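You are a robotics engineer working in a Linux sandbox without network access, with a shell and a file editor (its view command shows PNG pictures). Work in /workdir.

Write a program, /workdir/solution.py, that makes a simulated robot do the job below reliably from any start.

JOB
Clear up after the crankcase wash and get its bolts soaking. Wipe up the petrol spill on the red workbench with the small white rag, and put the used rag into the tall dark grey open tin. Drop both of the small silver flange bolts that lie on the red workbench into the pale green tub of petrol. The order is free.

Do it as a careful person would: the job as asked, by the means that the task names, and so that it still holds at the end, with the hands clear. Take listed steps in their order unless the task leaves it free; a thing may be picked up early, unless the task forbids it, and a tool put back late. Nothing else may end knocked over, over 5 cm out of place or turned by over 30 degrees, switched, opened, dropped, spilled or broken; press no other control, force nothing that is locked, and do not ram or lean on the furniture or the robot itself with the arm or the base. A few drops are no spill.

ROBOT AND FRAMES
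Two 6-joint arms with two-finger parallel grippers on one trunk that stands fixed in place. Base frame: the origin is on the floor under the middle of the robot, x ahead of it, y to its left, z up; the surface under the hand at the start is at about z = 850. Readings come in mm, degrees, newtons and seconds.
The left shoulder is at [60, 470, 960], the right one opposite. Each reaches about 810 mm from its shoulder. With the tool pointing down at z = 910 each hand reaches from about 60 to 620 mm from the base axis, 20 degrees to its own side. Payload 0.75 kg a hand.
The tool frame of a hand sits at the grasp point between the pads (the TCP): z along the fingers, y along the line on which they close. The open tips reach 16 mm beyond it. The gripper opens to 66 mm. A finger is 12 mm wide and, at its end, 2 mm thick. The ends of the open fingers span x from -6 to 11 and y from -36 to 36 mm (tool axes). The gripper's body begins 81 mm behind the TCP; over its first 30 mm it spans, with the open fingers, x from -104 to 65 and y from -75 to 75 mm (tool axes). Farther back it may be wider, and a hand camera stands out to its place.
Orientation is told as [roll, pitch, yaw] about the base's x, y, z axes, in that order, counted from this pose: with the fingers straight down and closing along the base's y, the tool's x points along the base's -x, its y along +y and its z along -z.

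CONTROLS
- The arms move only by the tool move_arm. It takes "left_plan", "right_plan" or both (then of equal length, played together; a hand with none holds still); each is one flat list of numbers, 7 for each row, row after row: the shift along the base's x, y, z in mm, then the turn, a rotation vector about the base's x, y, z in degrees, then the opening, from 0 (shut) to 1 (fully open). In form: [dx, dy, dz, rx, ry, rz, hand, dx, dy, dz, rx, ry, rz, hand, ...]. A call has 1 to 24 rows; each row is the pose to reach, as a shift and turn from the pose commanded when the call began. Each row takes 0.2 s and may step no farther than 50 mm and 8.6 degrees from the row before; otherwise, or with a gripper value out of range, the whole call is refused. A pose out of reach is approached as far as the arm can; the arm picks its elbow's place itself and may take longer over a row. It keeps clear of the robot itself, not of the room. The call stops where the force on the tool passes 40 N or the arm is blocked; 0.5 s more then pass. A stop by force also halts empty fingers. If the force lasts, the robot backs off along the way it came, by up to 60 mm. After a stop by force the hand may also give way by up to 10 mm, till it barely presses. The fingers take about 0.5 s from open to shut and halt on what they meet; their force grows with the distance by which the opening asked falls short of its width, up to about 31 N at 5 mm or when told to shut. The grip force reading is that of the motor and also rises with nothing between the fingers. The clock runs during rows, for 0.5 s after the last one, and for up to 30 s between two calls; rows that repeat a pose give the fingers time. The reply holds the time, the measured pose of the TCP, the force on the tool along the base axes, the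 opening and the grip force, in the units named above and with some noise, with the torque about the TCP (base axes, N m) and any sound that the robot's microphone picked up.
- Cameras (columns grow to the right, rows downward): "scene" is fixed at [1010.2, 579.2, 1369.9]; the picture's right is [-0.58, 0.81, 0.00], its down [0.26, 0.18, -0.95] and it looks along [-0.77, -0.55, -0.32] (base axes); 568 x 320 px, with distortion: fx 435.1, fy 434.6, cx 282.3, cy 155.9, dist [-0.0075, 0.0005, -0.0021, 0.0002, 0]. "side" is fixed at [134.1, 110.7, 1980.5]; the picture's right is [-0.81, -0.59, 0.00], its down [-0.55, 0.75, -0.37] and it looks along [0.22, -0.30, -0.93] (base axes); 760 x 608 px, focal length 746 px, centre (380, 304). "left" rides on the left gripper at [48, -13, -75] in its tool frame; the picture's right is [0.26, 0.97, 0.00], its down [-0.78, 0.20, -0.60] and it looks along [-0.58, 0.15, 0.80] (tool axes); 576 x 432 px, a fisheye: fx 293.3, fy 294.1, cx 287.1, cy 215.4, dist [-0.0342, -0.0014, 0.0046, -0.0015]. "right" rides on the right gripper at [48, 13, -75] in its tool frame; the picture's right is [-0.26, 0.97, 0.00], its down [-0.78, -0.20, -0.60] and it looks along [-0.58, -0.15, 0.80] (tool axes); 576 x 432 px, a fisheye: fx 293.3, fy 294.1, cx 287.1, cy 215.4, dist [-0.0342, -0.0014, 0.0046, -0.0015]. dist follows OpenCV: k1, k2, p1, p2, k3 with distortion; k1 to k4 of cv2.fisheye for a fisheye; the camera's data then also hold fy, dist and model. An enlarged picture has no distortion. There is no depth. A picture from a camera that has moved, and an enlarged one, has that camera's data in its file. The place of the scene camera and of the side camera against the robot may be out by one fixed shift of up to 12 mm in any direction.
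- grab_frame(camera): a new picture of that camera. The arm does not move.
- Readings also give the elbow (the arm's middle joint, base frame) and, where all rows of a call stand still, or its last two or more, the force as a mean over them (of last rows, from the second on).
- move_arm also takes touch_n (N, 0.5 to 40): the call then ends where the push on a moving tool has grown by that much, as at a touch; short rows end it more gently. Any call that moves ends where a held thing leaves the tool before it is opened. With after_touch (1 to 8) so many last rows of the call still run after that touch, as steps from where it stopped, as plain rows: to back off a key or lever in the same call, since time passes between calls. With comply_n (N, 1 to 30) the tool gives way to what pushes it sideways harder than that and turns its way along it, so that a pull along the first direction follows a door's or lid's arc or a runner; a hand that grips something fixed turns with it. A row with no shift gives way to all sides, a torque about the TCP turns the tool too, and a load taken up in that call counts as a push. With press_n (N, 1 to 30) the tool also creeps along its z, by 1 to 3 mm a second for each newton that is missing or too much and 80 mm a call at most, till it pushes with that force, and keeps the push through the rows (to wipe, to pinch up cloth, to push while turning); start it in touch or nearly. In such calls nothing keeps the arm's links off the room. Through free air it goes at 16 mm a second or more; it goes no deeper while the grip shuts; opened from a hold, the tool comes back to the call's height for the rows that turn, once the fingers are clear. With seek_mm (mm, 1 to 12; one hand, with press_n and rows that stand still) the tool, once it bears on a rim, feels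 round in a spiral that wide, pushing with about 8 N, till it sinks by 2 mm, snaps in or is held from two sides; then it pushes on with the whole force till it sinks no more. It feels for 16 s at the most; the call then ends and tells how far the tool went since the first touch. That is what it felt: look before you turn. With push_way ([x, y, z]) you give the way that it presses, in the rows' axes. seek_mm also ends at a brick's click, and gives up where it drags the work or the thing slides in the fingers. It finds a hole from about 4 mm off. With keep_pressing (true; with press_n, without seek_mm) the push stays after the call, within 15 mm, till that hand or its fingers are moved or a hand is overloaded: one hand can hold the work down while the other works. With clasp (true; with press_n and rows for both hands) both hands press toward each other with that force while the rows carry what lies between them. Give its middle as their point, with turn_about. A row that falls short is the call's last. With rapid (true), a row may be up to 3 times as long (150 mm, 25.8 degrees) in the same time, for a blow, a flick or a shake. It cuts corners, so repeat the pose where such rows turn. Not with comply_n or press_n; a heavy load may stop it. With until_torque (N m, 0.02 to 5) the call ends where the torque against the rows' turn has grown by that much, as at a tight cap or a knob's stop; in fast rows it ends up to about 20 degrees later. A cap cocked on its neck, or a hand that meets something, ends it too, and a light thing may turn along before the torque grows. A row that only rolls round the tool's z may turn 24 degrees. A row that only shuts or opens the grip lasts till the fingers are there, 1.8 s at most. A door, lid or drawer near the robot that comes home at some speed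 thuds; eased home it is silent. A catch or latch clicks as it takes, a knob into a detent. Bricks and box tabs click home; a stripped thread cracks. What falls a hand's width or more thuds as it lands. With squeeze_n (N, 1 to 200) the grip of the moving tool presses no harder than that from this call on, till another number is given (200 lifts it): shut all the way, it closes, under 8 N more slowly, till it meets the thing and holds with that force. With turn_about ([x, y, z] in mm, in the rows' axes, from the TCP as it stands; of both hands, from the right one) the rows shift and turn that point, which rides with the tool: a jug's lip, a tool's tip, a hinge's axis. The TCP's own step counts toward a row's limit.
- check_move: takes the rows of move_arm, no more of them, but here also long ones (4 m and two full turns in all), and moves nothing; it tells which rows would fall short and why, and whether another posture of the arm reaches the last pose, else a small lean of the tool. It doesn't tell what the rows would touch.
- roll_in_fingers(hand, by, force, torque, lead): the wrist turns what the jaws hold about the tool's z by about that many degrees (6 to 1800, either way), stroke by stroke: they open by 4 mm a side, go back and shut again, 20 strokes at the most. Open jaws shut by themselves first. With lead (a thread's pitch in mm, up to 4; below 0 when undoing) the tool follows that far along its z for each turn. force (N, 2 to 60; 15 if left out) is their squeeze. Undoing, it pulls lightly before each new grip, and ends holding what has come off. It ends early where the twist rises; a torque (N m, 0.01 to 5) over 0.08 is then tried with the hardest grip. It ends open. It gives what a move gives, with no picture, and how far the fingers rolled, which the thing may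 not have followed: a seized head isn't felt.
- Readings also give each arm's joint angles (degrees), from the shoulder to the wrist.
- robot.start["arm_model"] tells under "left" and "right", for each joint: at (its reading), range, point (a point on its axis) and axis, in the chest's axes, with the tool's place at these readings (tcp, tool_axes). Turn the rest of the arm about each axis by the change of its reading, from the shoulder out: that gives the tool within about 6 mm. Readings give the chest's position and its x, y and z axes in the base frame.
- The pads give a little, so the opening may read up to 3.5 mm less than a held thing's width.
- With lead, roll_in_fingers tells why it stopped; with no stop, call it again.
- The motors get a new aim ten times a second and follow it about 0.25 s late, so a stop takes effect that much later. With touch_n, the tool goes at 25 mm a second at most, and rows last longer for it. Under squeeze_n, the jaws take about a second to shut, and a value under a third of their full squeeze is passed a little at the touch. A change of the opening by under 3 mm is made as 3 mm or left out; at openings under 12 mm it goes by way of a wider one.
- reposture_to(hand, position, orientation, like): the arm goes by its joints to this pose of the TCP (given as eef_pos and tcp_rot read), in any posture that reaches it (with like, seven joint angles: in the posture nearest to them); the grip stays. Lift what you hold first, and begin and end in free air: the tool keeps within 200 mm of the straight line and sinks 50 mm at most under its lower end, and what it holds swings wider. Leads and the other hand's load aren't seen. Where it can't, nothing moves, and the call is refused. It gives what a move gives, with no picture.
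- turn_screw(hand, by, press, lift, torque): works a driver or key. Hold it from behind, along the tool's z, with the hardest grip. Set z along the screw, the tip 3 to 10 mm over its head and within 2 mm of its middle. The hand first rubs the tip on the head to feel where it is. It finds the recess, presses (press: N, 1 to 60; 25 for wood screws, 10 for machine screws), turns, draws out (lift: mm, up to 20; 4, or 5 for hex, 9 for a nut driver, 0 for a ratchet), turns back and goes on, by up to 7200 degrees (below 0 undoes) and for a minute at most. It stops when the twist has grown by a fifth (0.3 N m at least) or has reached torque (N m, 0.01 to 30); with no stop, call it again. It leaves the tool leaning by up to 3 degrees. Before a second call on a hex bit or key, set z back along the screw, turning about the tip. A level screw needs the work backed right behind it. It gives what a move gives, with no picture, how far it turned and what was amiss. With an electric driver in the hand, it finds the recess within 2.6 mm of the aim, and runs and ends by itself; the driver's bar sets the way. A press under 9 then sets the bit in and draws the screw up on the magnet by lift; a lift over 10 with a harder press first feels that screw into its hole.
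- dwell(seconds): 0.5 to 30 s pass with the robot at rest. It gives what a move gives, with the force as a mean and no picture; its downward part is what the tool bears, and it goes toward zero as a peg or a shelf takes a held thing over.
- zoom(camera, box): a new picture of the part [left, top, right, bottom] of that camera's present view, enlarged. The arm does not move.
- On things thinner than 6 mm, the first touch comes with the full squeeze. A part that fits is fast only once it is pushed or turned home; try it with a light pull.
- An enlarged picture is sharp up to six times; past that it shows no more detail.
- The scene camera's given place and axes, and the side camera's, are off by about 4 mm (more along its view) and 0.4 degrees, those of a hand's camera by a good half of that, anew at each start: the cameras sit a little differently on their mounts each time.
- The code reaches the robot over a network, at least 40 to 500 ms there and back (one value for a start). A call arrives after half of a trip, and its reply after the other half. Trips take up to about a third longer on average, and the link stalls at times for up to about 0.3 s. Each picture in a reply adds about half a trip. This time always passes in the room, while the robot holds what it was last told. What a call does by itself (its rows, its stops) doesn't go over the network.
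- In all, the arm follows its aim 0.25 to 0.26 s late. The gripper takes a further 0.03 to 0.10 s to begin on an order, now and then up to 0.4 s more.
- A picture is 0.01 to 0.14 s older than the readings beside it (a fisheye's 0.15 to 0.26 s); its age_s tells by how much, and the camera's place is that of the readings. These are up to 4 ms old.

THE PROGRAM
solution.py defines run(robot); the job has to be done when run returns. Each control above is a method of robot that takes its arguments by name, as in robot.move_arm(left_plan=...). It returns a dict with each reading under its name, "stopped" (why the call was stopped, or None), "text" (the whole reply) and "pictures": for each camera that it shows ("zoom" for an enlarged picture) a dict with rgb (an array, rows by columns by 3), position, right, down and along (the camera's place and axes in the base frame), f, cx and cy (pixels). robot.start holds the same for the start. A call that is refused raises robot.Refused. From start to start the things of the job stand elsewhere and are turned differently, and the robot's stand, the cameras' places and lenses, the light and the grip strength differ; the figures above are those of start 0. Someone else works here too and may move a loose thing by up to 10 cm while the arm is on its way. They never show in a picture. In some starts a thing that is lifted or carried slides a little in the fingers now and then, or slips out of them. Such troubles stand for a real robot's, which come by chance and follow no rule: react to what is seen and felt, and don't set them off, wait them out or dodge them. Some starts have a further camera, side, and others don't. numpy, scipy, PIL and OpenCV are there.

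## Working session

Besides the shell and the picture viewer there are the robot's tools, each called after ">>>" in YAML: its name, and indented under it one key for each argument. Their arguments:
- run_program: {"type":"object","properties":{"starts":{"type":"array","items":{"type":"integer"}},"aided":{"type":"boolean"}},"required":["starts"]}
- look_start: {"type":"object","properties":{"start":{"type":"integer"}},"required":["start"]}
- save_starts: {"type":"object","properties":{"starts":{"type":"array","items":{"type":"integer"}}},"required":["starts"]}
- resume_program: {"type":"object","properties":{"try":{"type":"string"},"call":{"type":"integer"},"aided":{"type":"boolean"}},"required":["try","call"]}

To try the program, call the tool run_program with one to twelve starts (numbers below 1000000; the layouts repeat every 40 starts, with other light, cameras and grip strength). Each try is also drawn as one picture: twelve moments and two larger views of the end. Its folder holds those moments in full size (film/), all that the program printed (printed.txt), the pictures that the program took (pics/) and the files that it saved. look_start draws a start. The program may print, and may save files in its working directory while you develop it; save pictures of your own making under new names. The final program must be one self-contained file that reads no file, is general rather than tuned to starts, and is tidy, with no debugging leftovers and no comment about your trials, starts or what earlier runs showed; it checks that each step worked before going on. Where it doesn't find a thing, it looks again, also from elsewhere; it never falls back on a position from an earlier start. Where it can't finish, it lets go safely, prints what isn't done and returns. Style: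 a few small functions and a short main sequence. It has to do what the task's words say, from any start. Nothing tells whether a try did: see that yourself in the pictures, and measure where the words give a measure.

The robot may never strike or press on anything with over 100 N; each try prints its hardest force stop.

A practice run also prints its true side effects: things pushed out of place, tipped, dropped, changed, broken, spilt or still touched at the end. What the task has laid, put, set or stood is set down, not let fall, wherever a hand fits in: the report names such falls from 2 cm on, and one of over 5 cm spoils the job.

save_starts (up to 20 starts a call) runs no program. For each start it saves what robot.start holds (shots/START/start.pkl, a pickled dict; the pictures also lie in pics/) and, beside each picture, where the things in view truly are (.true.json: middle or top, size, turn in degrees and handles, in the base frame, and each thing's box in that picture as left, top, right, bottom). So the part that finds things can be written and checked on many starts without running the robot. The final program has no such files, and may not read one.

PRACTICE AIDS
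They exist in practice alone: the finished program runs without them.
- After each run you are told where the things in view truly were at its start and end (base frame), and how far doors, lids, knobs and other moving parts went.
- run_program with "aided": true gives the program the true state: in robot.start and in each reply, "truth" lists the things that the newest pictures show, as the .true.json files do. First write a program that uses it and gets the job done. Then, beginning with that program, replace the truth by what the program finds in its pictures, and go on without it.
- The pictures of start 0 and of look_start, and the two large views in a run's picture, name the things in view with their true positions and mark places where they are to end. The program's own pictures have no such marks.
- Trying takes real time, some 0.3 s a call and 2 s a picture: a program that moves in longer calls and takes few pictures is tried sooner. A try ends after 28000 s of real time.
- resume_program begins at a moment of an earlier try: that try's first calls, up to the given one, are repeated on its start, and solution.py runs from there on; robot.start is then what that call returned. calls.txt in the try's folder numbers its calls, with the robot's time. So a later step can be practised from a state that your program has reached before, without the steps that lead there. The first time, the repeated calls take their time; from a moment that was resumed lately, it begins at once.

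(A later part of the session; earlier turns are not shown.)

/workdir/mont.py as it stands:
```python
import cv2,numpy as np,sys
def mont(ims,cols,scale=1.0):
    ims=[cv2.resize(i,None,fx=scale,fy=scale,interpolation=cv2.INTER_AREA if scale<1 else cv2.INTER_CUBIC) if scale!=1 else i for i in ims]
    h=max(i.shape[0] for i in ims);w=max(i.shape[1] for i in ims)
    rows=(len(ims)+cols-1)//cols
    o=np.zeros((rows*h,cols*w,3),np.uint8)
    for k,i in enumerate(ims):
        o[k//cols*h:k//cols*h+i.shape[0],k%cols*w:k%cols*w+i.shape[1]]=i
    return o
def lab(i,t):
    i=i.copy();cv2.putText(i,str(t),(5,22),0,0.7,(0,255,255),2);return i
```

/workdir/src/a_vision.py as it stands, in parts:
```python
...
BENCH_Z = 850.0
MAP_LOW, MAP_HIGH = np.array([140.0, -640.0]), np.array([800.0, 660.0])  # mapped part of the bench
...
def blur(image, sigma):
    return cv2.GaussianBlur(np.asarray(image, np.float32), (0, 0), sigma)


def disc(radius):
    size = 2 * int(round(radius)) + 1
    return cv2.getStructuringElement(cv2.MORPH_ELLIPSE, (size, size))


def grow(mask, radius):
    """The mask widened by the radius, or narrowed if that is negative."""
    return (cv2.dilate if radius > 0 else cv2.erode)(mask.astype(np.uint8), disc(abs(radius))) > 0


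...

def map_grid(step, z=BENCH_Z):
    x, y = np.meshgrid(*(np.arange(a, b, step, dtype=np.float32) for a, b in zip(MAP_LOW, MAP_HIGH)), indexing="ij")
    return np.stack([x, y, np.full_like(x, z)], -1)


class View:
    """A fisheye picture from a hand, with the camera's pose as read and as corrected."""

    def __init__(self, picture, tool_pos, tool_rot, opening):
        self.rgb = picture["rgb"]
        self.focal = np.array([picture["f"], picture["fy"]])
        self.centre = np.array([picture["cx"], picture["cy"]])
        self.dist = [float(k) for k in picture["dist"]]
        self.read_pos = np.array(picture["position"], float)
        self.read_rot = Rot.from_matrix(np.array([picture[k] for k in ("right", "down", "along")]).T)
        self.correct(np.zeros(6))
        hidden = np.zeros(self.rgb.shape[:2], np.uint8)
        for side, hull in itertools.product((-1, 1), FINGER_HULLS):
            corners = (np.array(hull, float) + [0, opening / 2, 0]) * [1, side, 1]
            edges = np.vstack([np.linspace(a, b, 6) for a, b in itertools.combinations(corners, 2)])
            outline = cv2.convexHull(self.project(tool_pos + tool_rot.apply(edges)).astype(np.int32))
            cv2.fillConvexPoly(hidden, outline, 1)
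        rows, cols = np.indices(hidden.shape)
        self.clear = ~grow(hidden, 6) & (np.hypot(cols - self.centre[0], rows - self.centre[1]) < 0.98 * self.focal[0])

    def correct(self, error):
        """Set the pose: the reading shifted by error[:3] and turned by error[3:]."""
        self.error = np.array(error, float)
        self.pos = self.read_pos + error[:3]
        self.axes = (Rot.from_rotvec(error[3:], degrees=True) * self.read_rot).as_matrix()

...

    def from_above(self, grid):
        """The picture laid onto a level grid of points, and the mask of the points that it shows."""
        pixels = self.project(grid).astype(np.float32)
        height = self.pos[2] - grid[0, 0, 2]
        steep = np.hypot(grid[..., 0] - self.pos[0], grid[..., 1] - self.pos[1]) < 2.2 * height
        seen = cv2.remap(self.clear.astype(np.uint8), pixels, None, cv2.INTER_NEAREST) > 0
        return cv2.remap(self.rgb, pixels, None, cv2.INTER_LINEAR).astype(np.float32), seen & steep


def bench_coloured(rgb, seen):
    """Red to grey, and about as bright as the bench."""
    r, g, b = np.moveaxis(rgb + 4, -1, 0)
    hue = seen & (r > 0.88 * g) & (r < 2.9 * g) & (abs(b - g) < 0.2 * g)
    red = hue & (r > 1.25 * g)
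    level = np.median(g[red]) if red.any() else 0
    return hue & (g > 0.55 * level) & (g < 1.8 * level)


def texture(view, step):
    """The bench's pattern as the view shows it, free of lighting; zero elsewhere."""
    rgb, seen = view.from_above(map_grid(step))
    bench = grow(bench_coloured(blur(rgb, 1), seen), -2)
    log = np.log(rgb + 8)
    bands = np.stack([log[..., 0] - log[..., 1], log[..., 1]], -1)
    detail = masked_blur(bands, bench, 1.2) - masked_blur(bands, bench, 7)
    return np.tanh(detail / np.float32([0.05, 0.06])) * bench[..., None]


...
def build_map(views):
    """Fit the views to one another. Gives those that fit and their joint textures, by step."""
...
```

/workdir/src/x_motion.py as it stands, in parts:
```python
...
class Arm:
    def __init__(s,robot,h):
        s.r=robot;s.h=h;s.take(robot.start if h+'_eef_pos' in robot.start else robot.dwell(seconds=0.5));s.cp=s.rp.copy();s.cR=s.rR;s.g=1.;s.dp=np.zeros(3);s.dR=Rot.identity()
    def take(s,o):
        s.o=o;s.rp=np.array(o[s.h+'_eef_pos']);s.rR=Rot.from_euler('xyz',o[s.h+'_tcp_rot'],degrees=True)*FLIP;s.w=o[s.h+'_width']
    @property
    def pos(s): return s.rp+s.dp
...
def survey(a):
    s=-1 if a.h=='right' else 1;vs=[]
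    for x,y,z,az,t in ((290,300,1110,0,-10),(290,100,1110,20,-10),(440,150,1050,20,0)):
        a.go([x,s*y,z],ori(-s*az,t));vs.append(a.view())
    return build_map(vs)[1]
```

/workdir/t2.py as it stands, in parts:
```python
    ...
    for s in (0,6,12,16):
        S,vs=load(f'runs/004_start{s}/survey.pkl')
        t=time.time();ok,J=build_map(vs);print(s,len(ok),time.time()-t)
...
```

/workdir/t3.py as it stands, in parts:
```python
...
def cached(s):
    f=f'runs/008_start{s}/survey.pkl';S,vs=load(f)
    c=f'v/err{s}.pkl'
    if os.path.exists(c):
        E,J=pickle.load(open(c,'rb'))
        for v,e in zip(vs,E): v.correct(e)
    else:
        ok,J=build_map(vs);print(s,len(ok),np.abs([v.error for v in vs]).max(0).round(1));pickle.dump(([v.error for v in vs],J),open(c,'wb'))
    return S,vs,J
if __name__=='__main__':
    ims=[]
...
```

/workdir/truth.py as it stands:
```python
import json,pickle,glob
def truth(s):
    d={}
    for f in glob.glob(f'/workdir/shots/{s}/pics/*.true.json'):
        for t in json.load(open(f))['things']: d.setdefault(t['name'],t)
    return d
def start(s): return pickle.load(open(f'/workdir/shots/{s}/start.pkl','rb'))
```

View /workdir/v/a.jpg

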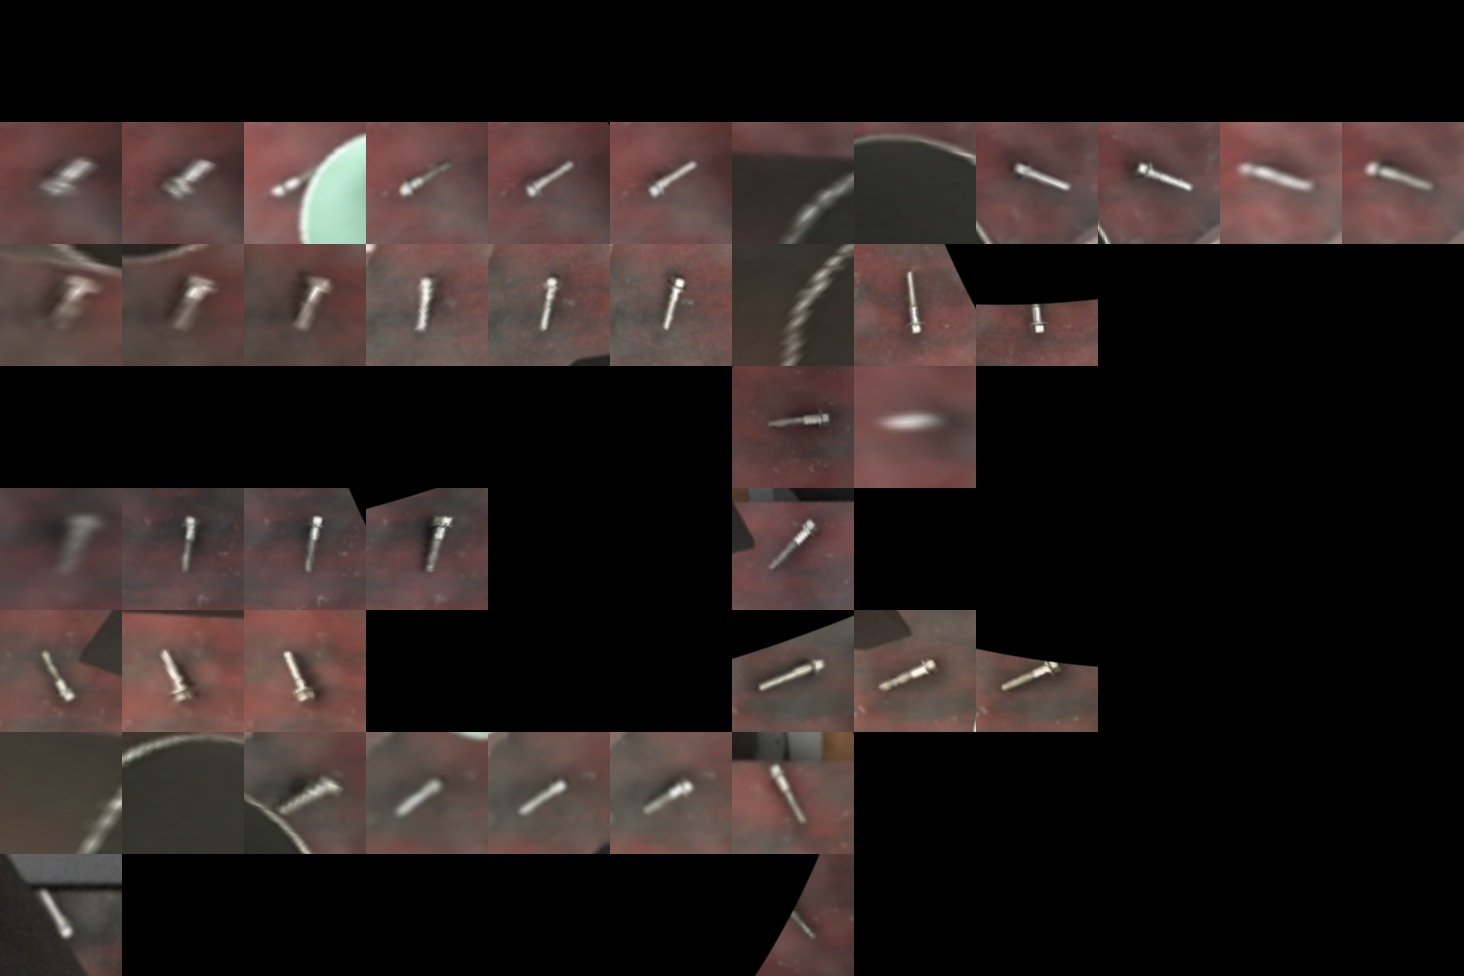

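```bash
cd /workdir
cat > src/b_find.py <<'E'


# ---------------------------------------------------------------- finding things

class Container:
    """An open cylinder on the bench; colour tells the pixels that may be its inside."""

    def __init__(self, name, radius, height, colour):
        self.name, self.radius, self.top, self.colour, self.centre = name, radius, BENCH_Z + height, colour, None

    def find(self, views):
        """Look for the light ring of the rim, and keep its place if it is seen."""
        step = 1.5
        grid = map_grid(step, self.top)
        distance = np.hypot(*np.meshgrid(*[np.arange(-50, 51) * step] * 2)) - self.radius
        ring, inside = (np.float32(k / k.sum()) for k in (np.exp(-(distance / 2) ** 2), abs(distance + 9) < 4))
        sums = np.zeros((4,) + grid.shape[:2], np.float32)
        for view in views:
            rgb, seen = view.from_above(grid, 3.5)
            ridge = cv2.morphologyEx(np.log(rgb[..., 1] + 0.2), cv2.MORPH_TOPHAT, disc(3))
            ridge = cv2.dilate(np.minimum(ridge / 0.12, 1), disc(1)) * grow(seen, -3)
            layers = (ridge, ring), (seen, ring), (self.colour(*np.moveaxis(rgb, -1, 0)) & seen, inside), (seen, inside)
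            sums += [cv2.filter2D(np.float32(layer), -1, kernel) for layer, kernel in layers]
        score = sums[0] / (sums[1] + 0.15) * sums[2] / (sums[3] + 0.1)
        i, j = np.unravel_index(score.argmax(), score.shape)
        self.score = score
        if score[i, j] > 0.25:
            self.centre = grid[i, j, :2].astype(float)
        return score[i, j] > 0.25

    def hides(self, view, grid):
        """The points of the grid that lie behind it for this view."""
        hidden = np.zeros(grid.shape[:2], bool)
        if self.centre is not None:
            for z in np.linspace(BENCH_Z, min(self.top + 3, view.pos[2] - 10), 12):
                share = (z - BENCH_Z) / (view.pos[2] - BENCH_Z)
                offset = grid[..., :2] * (1 - share) + (view.pos[:2] * share - self.centre).astype(np.float32)
                hidden |= np.hypot(offset[..., 0], offset[..., 1]) < self.radius + 5
        return hidden


def dark_grey(r, g, b):
    return (g < 1.1) & (r < 1.25 * g) & (r > 0.8 * g)


def pale_green(r, g, b):
    return (g > 1.08 * r) & (g < 1.7 * r) & (g > 1.02 * b) & (g > 0.9)


def evidence(views, containers, measure, step, z=BENCH_Z):
    """The mean over the views of a measure of the bench seen from above; near views count most."""
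    grid, total, weights = map_grid(step, z), 0.0, 1e-9
    for view in views:
        rgb, seen = view.from_above(grid)
        for container in containers:
            seen &= ~container.hides(view, grid)
        weight = seen * (300 / np.linalg.norm(grid - view.pos.astype(np.float32), axis=-1)) ** 4
        total = total + np.atleast_3d(measure(rgb, seen)) * weight[..., None]
        weights = weights + weight[..., None]
    return np.squeeze(total / weights).astype(np.float32)


def blobs(mask, step, least, most):
    """Each patch of the mask with an area in that range, as its own mask and its points."""
    count, labels, stats, _ = cv2.connectedComponentsWithStats(mask.astype(np.uint8))
    for label in range(1, count):
        if least <= stats[label, cv2.CC_STAT_AREA] * step ** 2 <= most:
            yield labels == label, np.argwhere(labels == label) * step + MAP_LOW


def around(mask, inner, outer):
    return grow(mask, outer) & ~grow(mask, inner)


def long_axis(points):
    """Middle, heading, length and width of a patch of points."""
    axes = np.linalg.eigh(np.cov(points.T))[1][:, ::-1]
    low, high = (points @ axes).min(0), (points @ axes).max(0)
    middle = axes @ [(low[0] + high[0]) / 2, (points @ axes)[:, 1].mean()]
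    return middle, np.degrees(np.arctan2(axes[1, 0], axes[0, 0])), *(high - low)


def brighter(rgb, seen, width):
    """By how much each point is brighter than the bench around it (log ratio)."""
    green = np.where(seen, np.clip(rgb[..., 1] * 70, 1, 255), 70).astype(np.uint8)
    return np.log((green + 4.0) / (cv2.medianBlur(green, width) + 4.0))


def find_bolts(views, containers):
    """Small, bright, slim things alone on the bench: (middle, heading), the likeliest first."""
    def measure(rgb, seen):
        return np.dstack([np.clip(brighter(rgb, seen, 25), 0, 0.6), bench_coloured(rgb, seen)])
    shine, bench = np.moveaxis(evidence(views, containers, measure, 1.0, BENCH_Z + 5), -1, 0)
    found = []
    for limit in (0.12, 0.2, 0.3):
        for mask, points in blobs(grow(grow(shine > limit, 2), -2), 1.0, 90, 520):
            middle, heading, length, width = long_axis(points)
            ring = around(mask, 3, 12)
            score = np.percentile(shine[mask], 75) - 4 * shine[ring].mean() - 0.01 * abs(length - 39)
            if 26 < length < 50 and width < 17 and bench[ring].mean() > 0.6 and score > 0.1:
                found.append((score, middle, heading))
    bolts = []
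    for score, middle, heading in sorted(found, key=lambda f: -f[0]):
        if all(np.linalg.norm(middle - other) > 15 for other, _, _ in bolts):
            bolts.append((middle, heading, score))
    return bolts
E
python3 - <<'E'
s=open('/workdir/src/a_vision.py').read()
s=s.replace('''        self.clear = ~grow(hidden, 6) & (np.hypot(cols - self.centre[0], rows - self.centre[1]) < 0.98 * self.focal[0])
''','''        self.clear = ~grow(hidden, 6) & (np.hypot(cols - self.centre[0], rows - self.centre[1]) < 0.98 * self.focal[0])
        self.rgb = balanced(self.rgb, self.clear)
''')
s=s.replace('''    def from_above(self, grid):''','''    def from_above(self, grid, slant=2.2):''').replace("< 2.2 * height","< slant * height")
s=s.replace("return cv2.remap(self.rgb, pixels, None, cv2.INTER_LINEAR).astype(np.float32), seen & steep","return cv2.remap(self.rgb, pixels, None, cv2.INTER_LINEAR), seen & steep")
a=s.index("def bench_coloured");b=s.index("def texture")
s=s[:a]+'''def bench_coloured(rgb, seen):
    """Red to grey, and about as bright as the bench."""
    r, g, b = np.moveaxis(rgb, -1, 0)
    return seen & (r > 0.88 * g) & (r < 2.7 * g) & (abs(b - g) < 0.17 * g) & (g > 0.55) & (g < 1.7)


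'''+s[b:]
s=s.replace('''class View:''','''def balanced(rgb, clear):
    """The colours scaled so that the bench's grey is about (1, 1, 1), whatever the light."""
    r, g, b = blur(rgb, 2)[clear].T + 2
    red = (r > 1.25 * g) & (r < 2.6 * g) & (abs(b - g) < 0.17 * g) & (g > 25)
    if red.sum() < 500:
        return (rgb + np.float32(2)) / 80
    level, blue = np.median(g[red]), np.median(b[red] / g[red])
    return (rgb + np.float32(2)) / np.float32([level / blue, level, level * blue])


class View:''')
s=s.replace("log = np.log(rgb + 8)","log = np.log(rgb + 0.1)")
open('/workdir/src/a_vision.py','w').write(s)
E
cat > t5.py <<'E'
import sys,pickle,time,os
from mont import *
from truth import truth
exec(open('src/a_vision.py').read()+open('src/b_find.py').read())
FLIP=Rot.from_euler('y',180,degrees=True)
def load(s):
    S=pickle.load(open(f'runs/008_start{s}/survey.pkl' if s>40 else f'runs/004_start{s}/survey.pkl','rb'));vs=[]
    for v in S['views']:
        h=v['hand'];r=v['read']
        vs.append(View(v['pic'],np.array(r[h+'_eef_pos']),Rot.from_euler('xyz',r[h+'_tcp_rot'],degrees=True)*FLIP,r[h+'_width']))
    c=f'v/err{s}.pkl'
    if not os.path.exists(c):
        ok,J=build_map(vs);pickle.dump(([v.error for v in vs],J),open(c,'wb'))
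    E,J=pickle.load(open(c,'rb'))
    for v,e in zip(vs,E): v.correct(e)
    return vs,J
STARTS=[0,6,12,16,41,43,45,47,48,51,54,59]
if __name__=='__main__':
  for s in STARTS:
    vs,J=load(s);T=truth(s%40);t=time.time()
    cs=[Container('waste petrol tin',61,150,dark_grey),Container('pale green tub',46.5,85,pale_green)];o=[]
    for c in cs:
        c.find(vs);sc=c.score.copy();i,j=np.unravel_index(sc.argmax(),sc.shape);m=sc.max();sc[max(i-15,0):i+15,max(j-15,0):j+15]=0
        o.append(f"{None if c.centre is None else (c.centre-T[c.name]['centre'][:2]).round(0)} {m:.2f}/{sc.max():.2f}")
    t1=time.time();B=find_bolts(vs,cs)
    for m,h,sc in B:
        d=[(np.linalg.norm(m-T[n]['centre'][:2]),(h-T[n]['yaw']+90)%180-90) for n in T if 'bolt' in n];d=min(d)
        o.append(f'B {d[0]:.0f} {d[1]:.0f} {sc:.2f}' if d[0]<20 else f'FALSE {m.round()} {sc:.2f}')
    print(s,' | '.join(o),f'{t1-t:.1f} {time.time()-t1:.1f}')
E
python3 t5.py
```

```text
0 [-6.  6.] 0.67/0.36 | [-4.  1.] 0.50/0.13 | B 5 -1 0.50 | B 7 1 0.45 | FALSE [758. -37.] 0.16 | FALSE [477. 317.] 0.12 | FALSE [490.  19.] 0.11 1.2 4.4
6 [ 4. -0.] 0.76/0.32 | [2. 0.] 0.60/0.10 | B 3 0 0.53 | B 3 0 0.51 | FALSE [682.  85.] 0.24 | FALSE [477. 162.] 0.13 1.1 4.0
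12 [-3. -0.] 0.67/0.37 | [-10.  -8.] 0.55/0.12 | B 5 -1 0.55 | B 8 2 0.54 | FALSE [457. 118.] 0.16 1.0 3.8
16 [6. 3.] 0.78/0.67 | [5. 0.] 0.61/0.21 | B 6 2 0.50 | B 5 2 0.46 | FALSE [ 652. -286.] 0.35 | FALSE [ 436. -242.] 0.33 | FALSE [602. 308.] 0.22 | FALSE [ 469. -225.] 0.21 | FALSE [558. 309.] 0.19 1.2 4.5
41 [-0.  6.] 0.64/0.43 | [-2.  4.] 0.58/0.14 | FALSE [762. 197.] 0.32 | FALSE [ 689. -109.] 0.28 | FALSE [ 419. -151.] 0.22 | FALSE [ 680. -261.] 0.20 | FALSE [551. 315.] 0.17 | FALSE [699. 347.] 0.14 1.2 4.6
43 [-6.  4.] 0.78/0.26 | [-4. -2.] 0.51/0.12 | B 4 1 0.52 | B 3 1 0.50 | FALSE [416. 194.] 0.19 | FALSE [684. 234.] 0.15 1.0 4.1
45 [ 2. -0.] 0.86/0.42 | [-3.  0.] 0.67/0.18 | B 2 2 0.56 | B 1 -2 0.49 | FALSE [783. 548.] 0.29 | FALSE [449. 109.] 0.24 | FALSE [419. 193.] 0.24 | FALSE [474. 160.] 0.17 | FALSE [764. 474.] 0.12 1.0 4.2
47 [-4.  6.] 0.78/0.30 | [-6.  4.] 0.65/0.13 | B 6 2 0.56 | FALSE [ 228. -297.] 0.23 | FALSE [ 674. -208.] 0.22 | FALSE [540. 362.] 0.15 | FALSE [612. 331.] 0.12 | FALSE [592.  21.] 0.11 1.1 4.2
48 [ 2. -2.] 0.69/0.28 | [-0.  4.] 0.52/0.13 | B 2 2 0.52 | B 6 -1 0.52 | FALSE [418. 195.] 0.25 | FALSE [447. 108.] 0.25 | FALSE [677. 217.] 0.22 | FALSE [475. 166.] 0.21 | FALSE [775. 483.] 0.17 | FALSE [686.  87.] 0.17 | FALSE [619. 636.] 0.14 1.0 4.3
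51 [ 2. -2.] 0.83/0.33 | [ 2. -4.] 0.64/0.11 | B 6 3 0.58 | B 5 3 0.50 | FALSE [693. -15.] 0.28 | FALSE [621. 373.] 0.17 | FALSE [ 581. -542.] 0.14 | FALSE [428. -55.] 0.11 1.1 4.2
54 [ 1. -4.] 0.76/0.26 | [ 2. -2.] 0.68/0.14 | B 3 -1 0.54 | B 4 -5 0.52 | FALSE [694. 234.] 0.26 | FALSE [422. 192.] 0.18 | FALSE [782. 468.] 0.17 | FALSE [ 244. -106.] 0.11 1.0 3.9
59 [0. 2.] 0.67/0.38 | [-0. -1.] 0.59/0.16 | FALSE [639. -61.] 0.30 | FALSE [729. 244.] 0.16 | FALSE [ 397. -192.] 0.15 | FALSE [ 625. -214.] 0.11 0.9 4.0
```

```bash
cd /workdir; cat > src/b_find.py <<'E'


# ---------------------------------------------------------------- finding things

class Container:
    """An open cylinder on the bench; colour tells the pixels that may be its inside."""

    def __init__(self, name, radius, height, colour):
        self.name, self.radius, self.top, self.colour, self.centre = name, radius, BENCH_Z + height, colour, None

    def find(self, views):
        """Look for the thin light ring of the rim; keeps its place and tells whether it was seen."""
        step = 1.5
        grid = map_grid(step, self.top)
        distance = np.hypot(*np.meshgrid(*[np.arange(-50, 51) * step] * 2)) - self.radius
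        ring, inside = (np.float32(k / k.sum()) for k in (np.exp(-(distance / 2) ** 2), abs(distance + 11) < 4))
        sums = np.zeros((4,) + grid.shape[:2], np.float32)
        for view in views:
            rgb, seen = view.from_above(grid, 3.0)
            ridge = cv2.morphologyEx(np.log(rgb[..., 1] + 0.2), cv2.MORPH_TOPHAT, disc(3))
            ridge = cv2.dilate(np.minimum(ridge / 0.12, 1), disc(1)) * grow(seen, -3)
            plain = (self.colour(*np.moveaxis(rgb, -1, 0)) & seen) * (1 - ridge)
            layers = (ridge, ring), (seen, ring), (plain, inside), (seen, inside)
            sums += [cv2.filter2D(np.float32(layer), -1, kernel) for layer, kernel in layers]
        score = sums[0] / (sums[1] + 0.15) * sums[2] / (sums[3] + 0.1)
        best = np.unravel_index(score.argmax(), score.shape)
        self.score = score
        if score[best] > 0.25:
            self.centre = grid[best][:2].astype(float)
        return score[best] > 0.25

    def hides(self, view, grid):
        """The points of the grid that lie behind it for this view."""
        hidden = np.zeros(grid.shape[:2], bool)
        if self.centre is not None:
            for z in np.linspace(BENCH_Z, min(self.top + 3, view.pos[2] - 10), 10):
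                share = float((z - BENCH_Z) / (view.pos[2] - BENCH_Z))
                offset = grid[..., :2] * (1 - share) + (view.pos[:2] * share - self.centre).astype(np.float32)
                hidden |= np.hypot(offset[..., 0], offset[..., 1]) < self.radius + 4
        return hidden


def dark_grey(r, g, b):
    return (g < 1.1) & (r < 1.25 * g) & (r > 0.8 * g)


def pale_green(r, g, b):
    return (g > 1.08 * r) & (g < 1.7 * r) & (g > 1.02 * b) & (g > 0.9)


def evidence(views, containers, grid, measure):
    """The means over the views of some measures of the bench seen from above; near views count most."""
    total, weights = 0.0, 1e-9
    for view in views:
        rgb, seen = view.from_above(grid)
        for container in containers:
            seen &= ~container.hides(view, grid)
        weight = seen * (300 / np.linalg.norm(grid - view.pos.astype(np.float32), axis=-1)) ** 4
        total, weights = total + np.float32(measure(rgb, seen)) * weight, weights + weight
    return total / weights


def patches(mask, grid, least, most):
    """Each patch of the mask with an area in that range: a window round it, its mask there, its points."""
    step = grid[1, 0, 0] - grid[0, 0, 0]
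    count, labels, stats, _ = cv2.connectedComponentsWithStats(mask.astype(np.uint8))
    for label, (left, top, width, height, area) in enumerate(stats[1:], 1):
        if least <= area * step ** 2 <= most:
            window = np.s_[max(top - 20, 0):top + height + 20, max(left - 20, 0):left + width + 20]
            inside = labels[window] == label
            yield window, inside, grid[window][inside][:, :2].astype(float)


def around(mask, inner, outer):
    return grow(mask, outer) & ~grow(mask, inner)


def long_axis(points):
    """Middle, heading, length and width of a patch of points."""
    axes = np.linalg.eigh(np.cov(points.T))[1][:, ::-1]
    low, high = (points @ axes).min(0), (points @ axes).max(0)
    middle = axes @ [(low[0] + high[0]) / 2, (points @ axes)[:, 1].mean()]
    return middle, np.degrees(np.arctan2(axes[1, 0], axes[0, 0])), *(high - low)


def brighter(channel, seen, width):
    """By how much each point is brighter than the bench around it (log ratio)."""
    level = np.where(seen, np.clip(channel * 70, 1, 255), 70).astype(np.uint8)
    return np.log((level + 4.0) / (cv2.medianBlur(level, width) + 4.0))
E
python3 - <<'E'
s=open('/workdir/src/a_vision.py').read()
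a=s.index("def map_grid");b=s.index("def balanced")
s=s[:a]+'''def map_grid(step, z=BENCH_Z, near=None, reach=0):
    """A level grid of points over the whole map, or within some reach of a place."""
    low, high = (MAP_LOW, MAP_HIGH) if near is None else (near[:2] - reach, near[:2] + reach)
    x, y = np.meshgrid(*(np.arange(a, b, step, dtype=np.float32) for a, b in zip(low, high)), indexing="ij")
    return np.stack([x, y, np.full_like(x, z)], -1)


'''+s[b:]
open('/workdir/src/a_vision.py','w').write(s)
E
cat > t6.py <<'E'
from t5 import *
ims=[]
for s in STARTS[2:10]:
    vs,J=load(s);T=truth(s%40)
    cs=[Container('waste petrol tin',61,150,dark_grey),Container('pale green tub',46.5,85,pale_green)];o=[]
    for c in cs:
        c.find(vs);sc=c.score.copy();i,j=np.unravel_index(sc.argmax(),sc.shape);m=sc.max();sc[max(i-15,0):i+15,max(j-15,0):j+15]=0
        o.append(f"{m:.2f}/{sc.max():.2f}")
    grid=map_grid(2.0)
    def measure(rgb,seen):
        r,g,b=np.moveaxis(blur(rgb,0.7),-1,0)
        tint=np.log(r/g);fine=abs(tint-blur(tint,2.5))
        return [brighter(g,seen,81),tint,np.minimum(fine,0.05),brighter((r+g)/2,seen,81)]
    e=evidence(vs,cs,grid,measure)
    sp=np.array(T['white rag']['centre'][:2])+[-195,-35];i,j=((sp-MAP_LOW)/2).astype(int)
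    w=np.s_[i-8:i+8,j-10:j+10]
    print(s,o,[(np.median(x[w]).round(3),x[w].std().round(3)) for x in e])
    w=np.s_[max(i-110,0):i+90,j-120:j+110]
    ims+=[np.clip(x[w],0,255).astype(np.uint8) for x in (e[0]*400+100,e[3]*400+100,e[1]*350,e[2]*6000)]
cv2.imwrite('v/a.jpg',mont([cv2.cvtColor(i,8) for i in ims],8),[1,92])
E
python3 t6.py | sed 's/np.float32//g'
```

```text
12 ['0.49/0.21', '0.48/0.10'] [((0.301), (0.069)), ((nan), (nan)), ((nan), (nan)), ((0.299), (0.064))]
16 ['0.41/0.27', '0.55/0.17'] [((0.337), (0.079)), ((nan), (nan)), ((nan), (nan)), ((0.331), (0.063))]
41 ['0.39/0.29', '0.54/0.12'] [((0.288), (0.063)), ((0.157), (0.021)), ((0.008), (0.004)), ((0.291), (0.051))]
43 ['0.67/0.20', '0.49/0.10'] [((0.287), (0.048)), ((0.191), (0.009)), ((0.005), (0.004)), ((0.296), (0.042))]
45 ['0.61/0.26', '0.59/0.15'] [((0.304), (0.049)), ((0.171), (0.01)), ((0.006), (0.003)), ((0.313), (0.04))]
47 ['0.58/0.27', '0.61/0.12'] [((0.347), (0.054)), ((0.217), (0.014)), ((0.007), (0.004)), ((0.372), (0.044))]
48 ['0.56/0.20', '0.48/0.11'] [((0.32), (0.059)), ((0.206), (0.012)), ((0.006), (0.003)), ((0.328), (0.049))]
51 ['0.65/0.25', '0.56/0.10'] [((0.323), (0.189)), ((0.157), (0.064)), ((0.015), (0.009)), ((0.322), (0.15))]/workdir/t6.py:12: RuntimeWarning: invalid value encountered in divide
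  tint=np.log(r/g);fine=abs(tint-blur(tint,2.5))
/workdir/t6.py:19: RuntimeWarning: invalid value encountered in cast
  ims+=[np.clip(x[w],0,255).astype(np.uint8) for x in (e[0]*400+100,e[3]*400+100,e[1]*350,e[2]*6000)]
```

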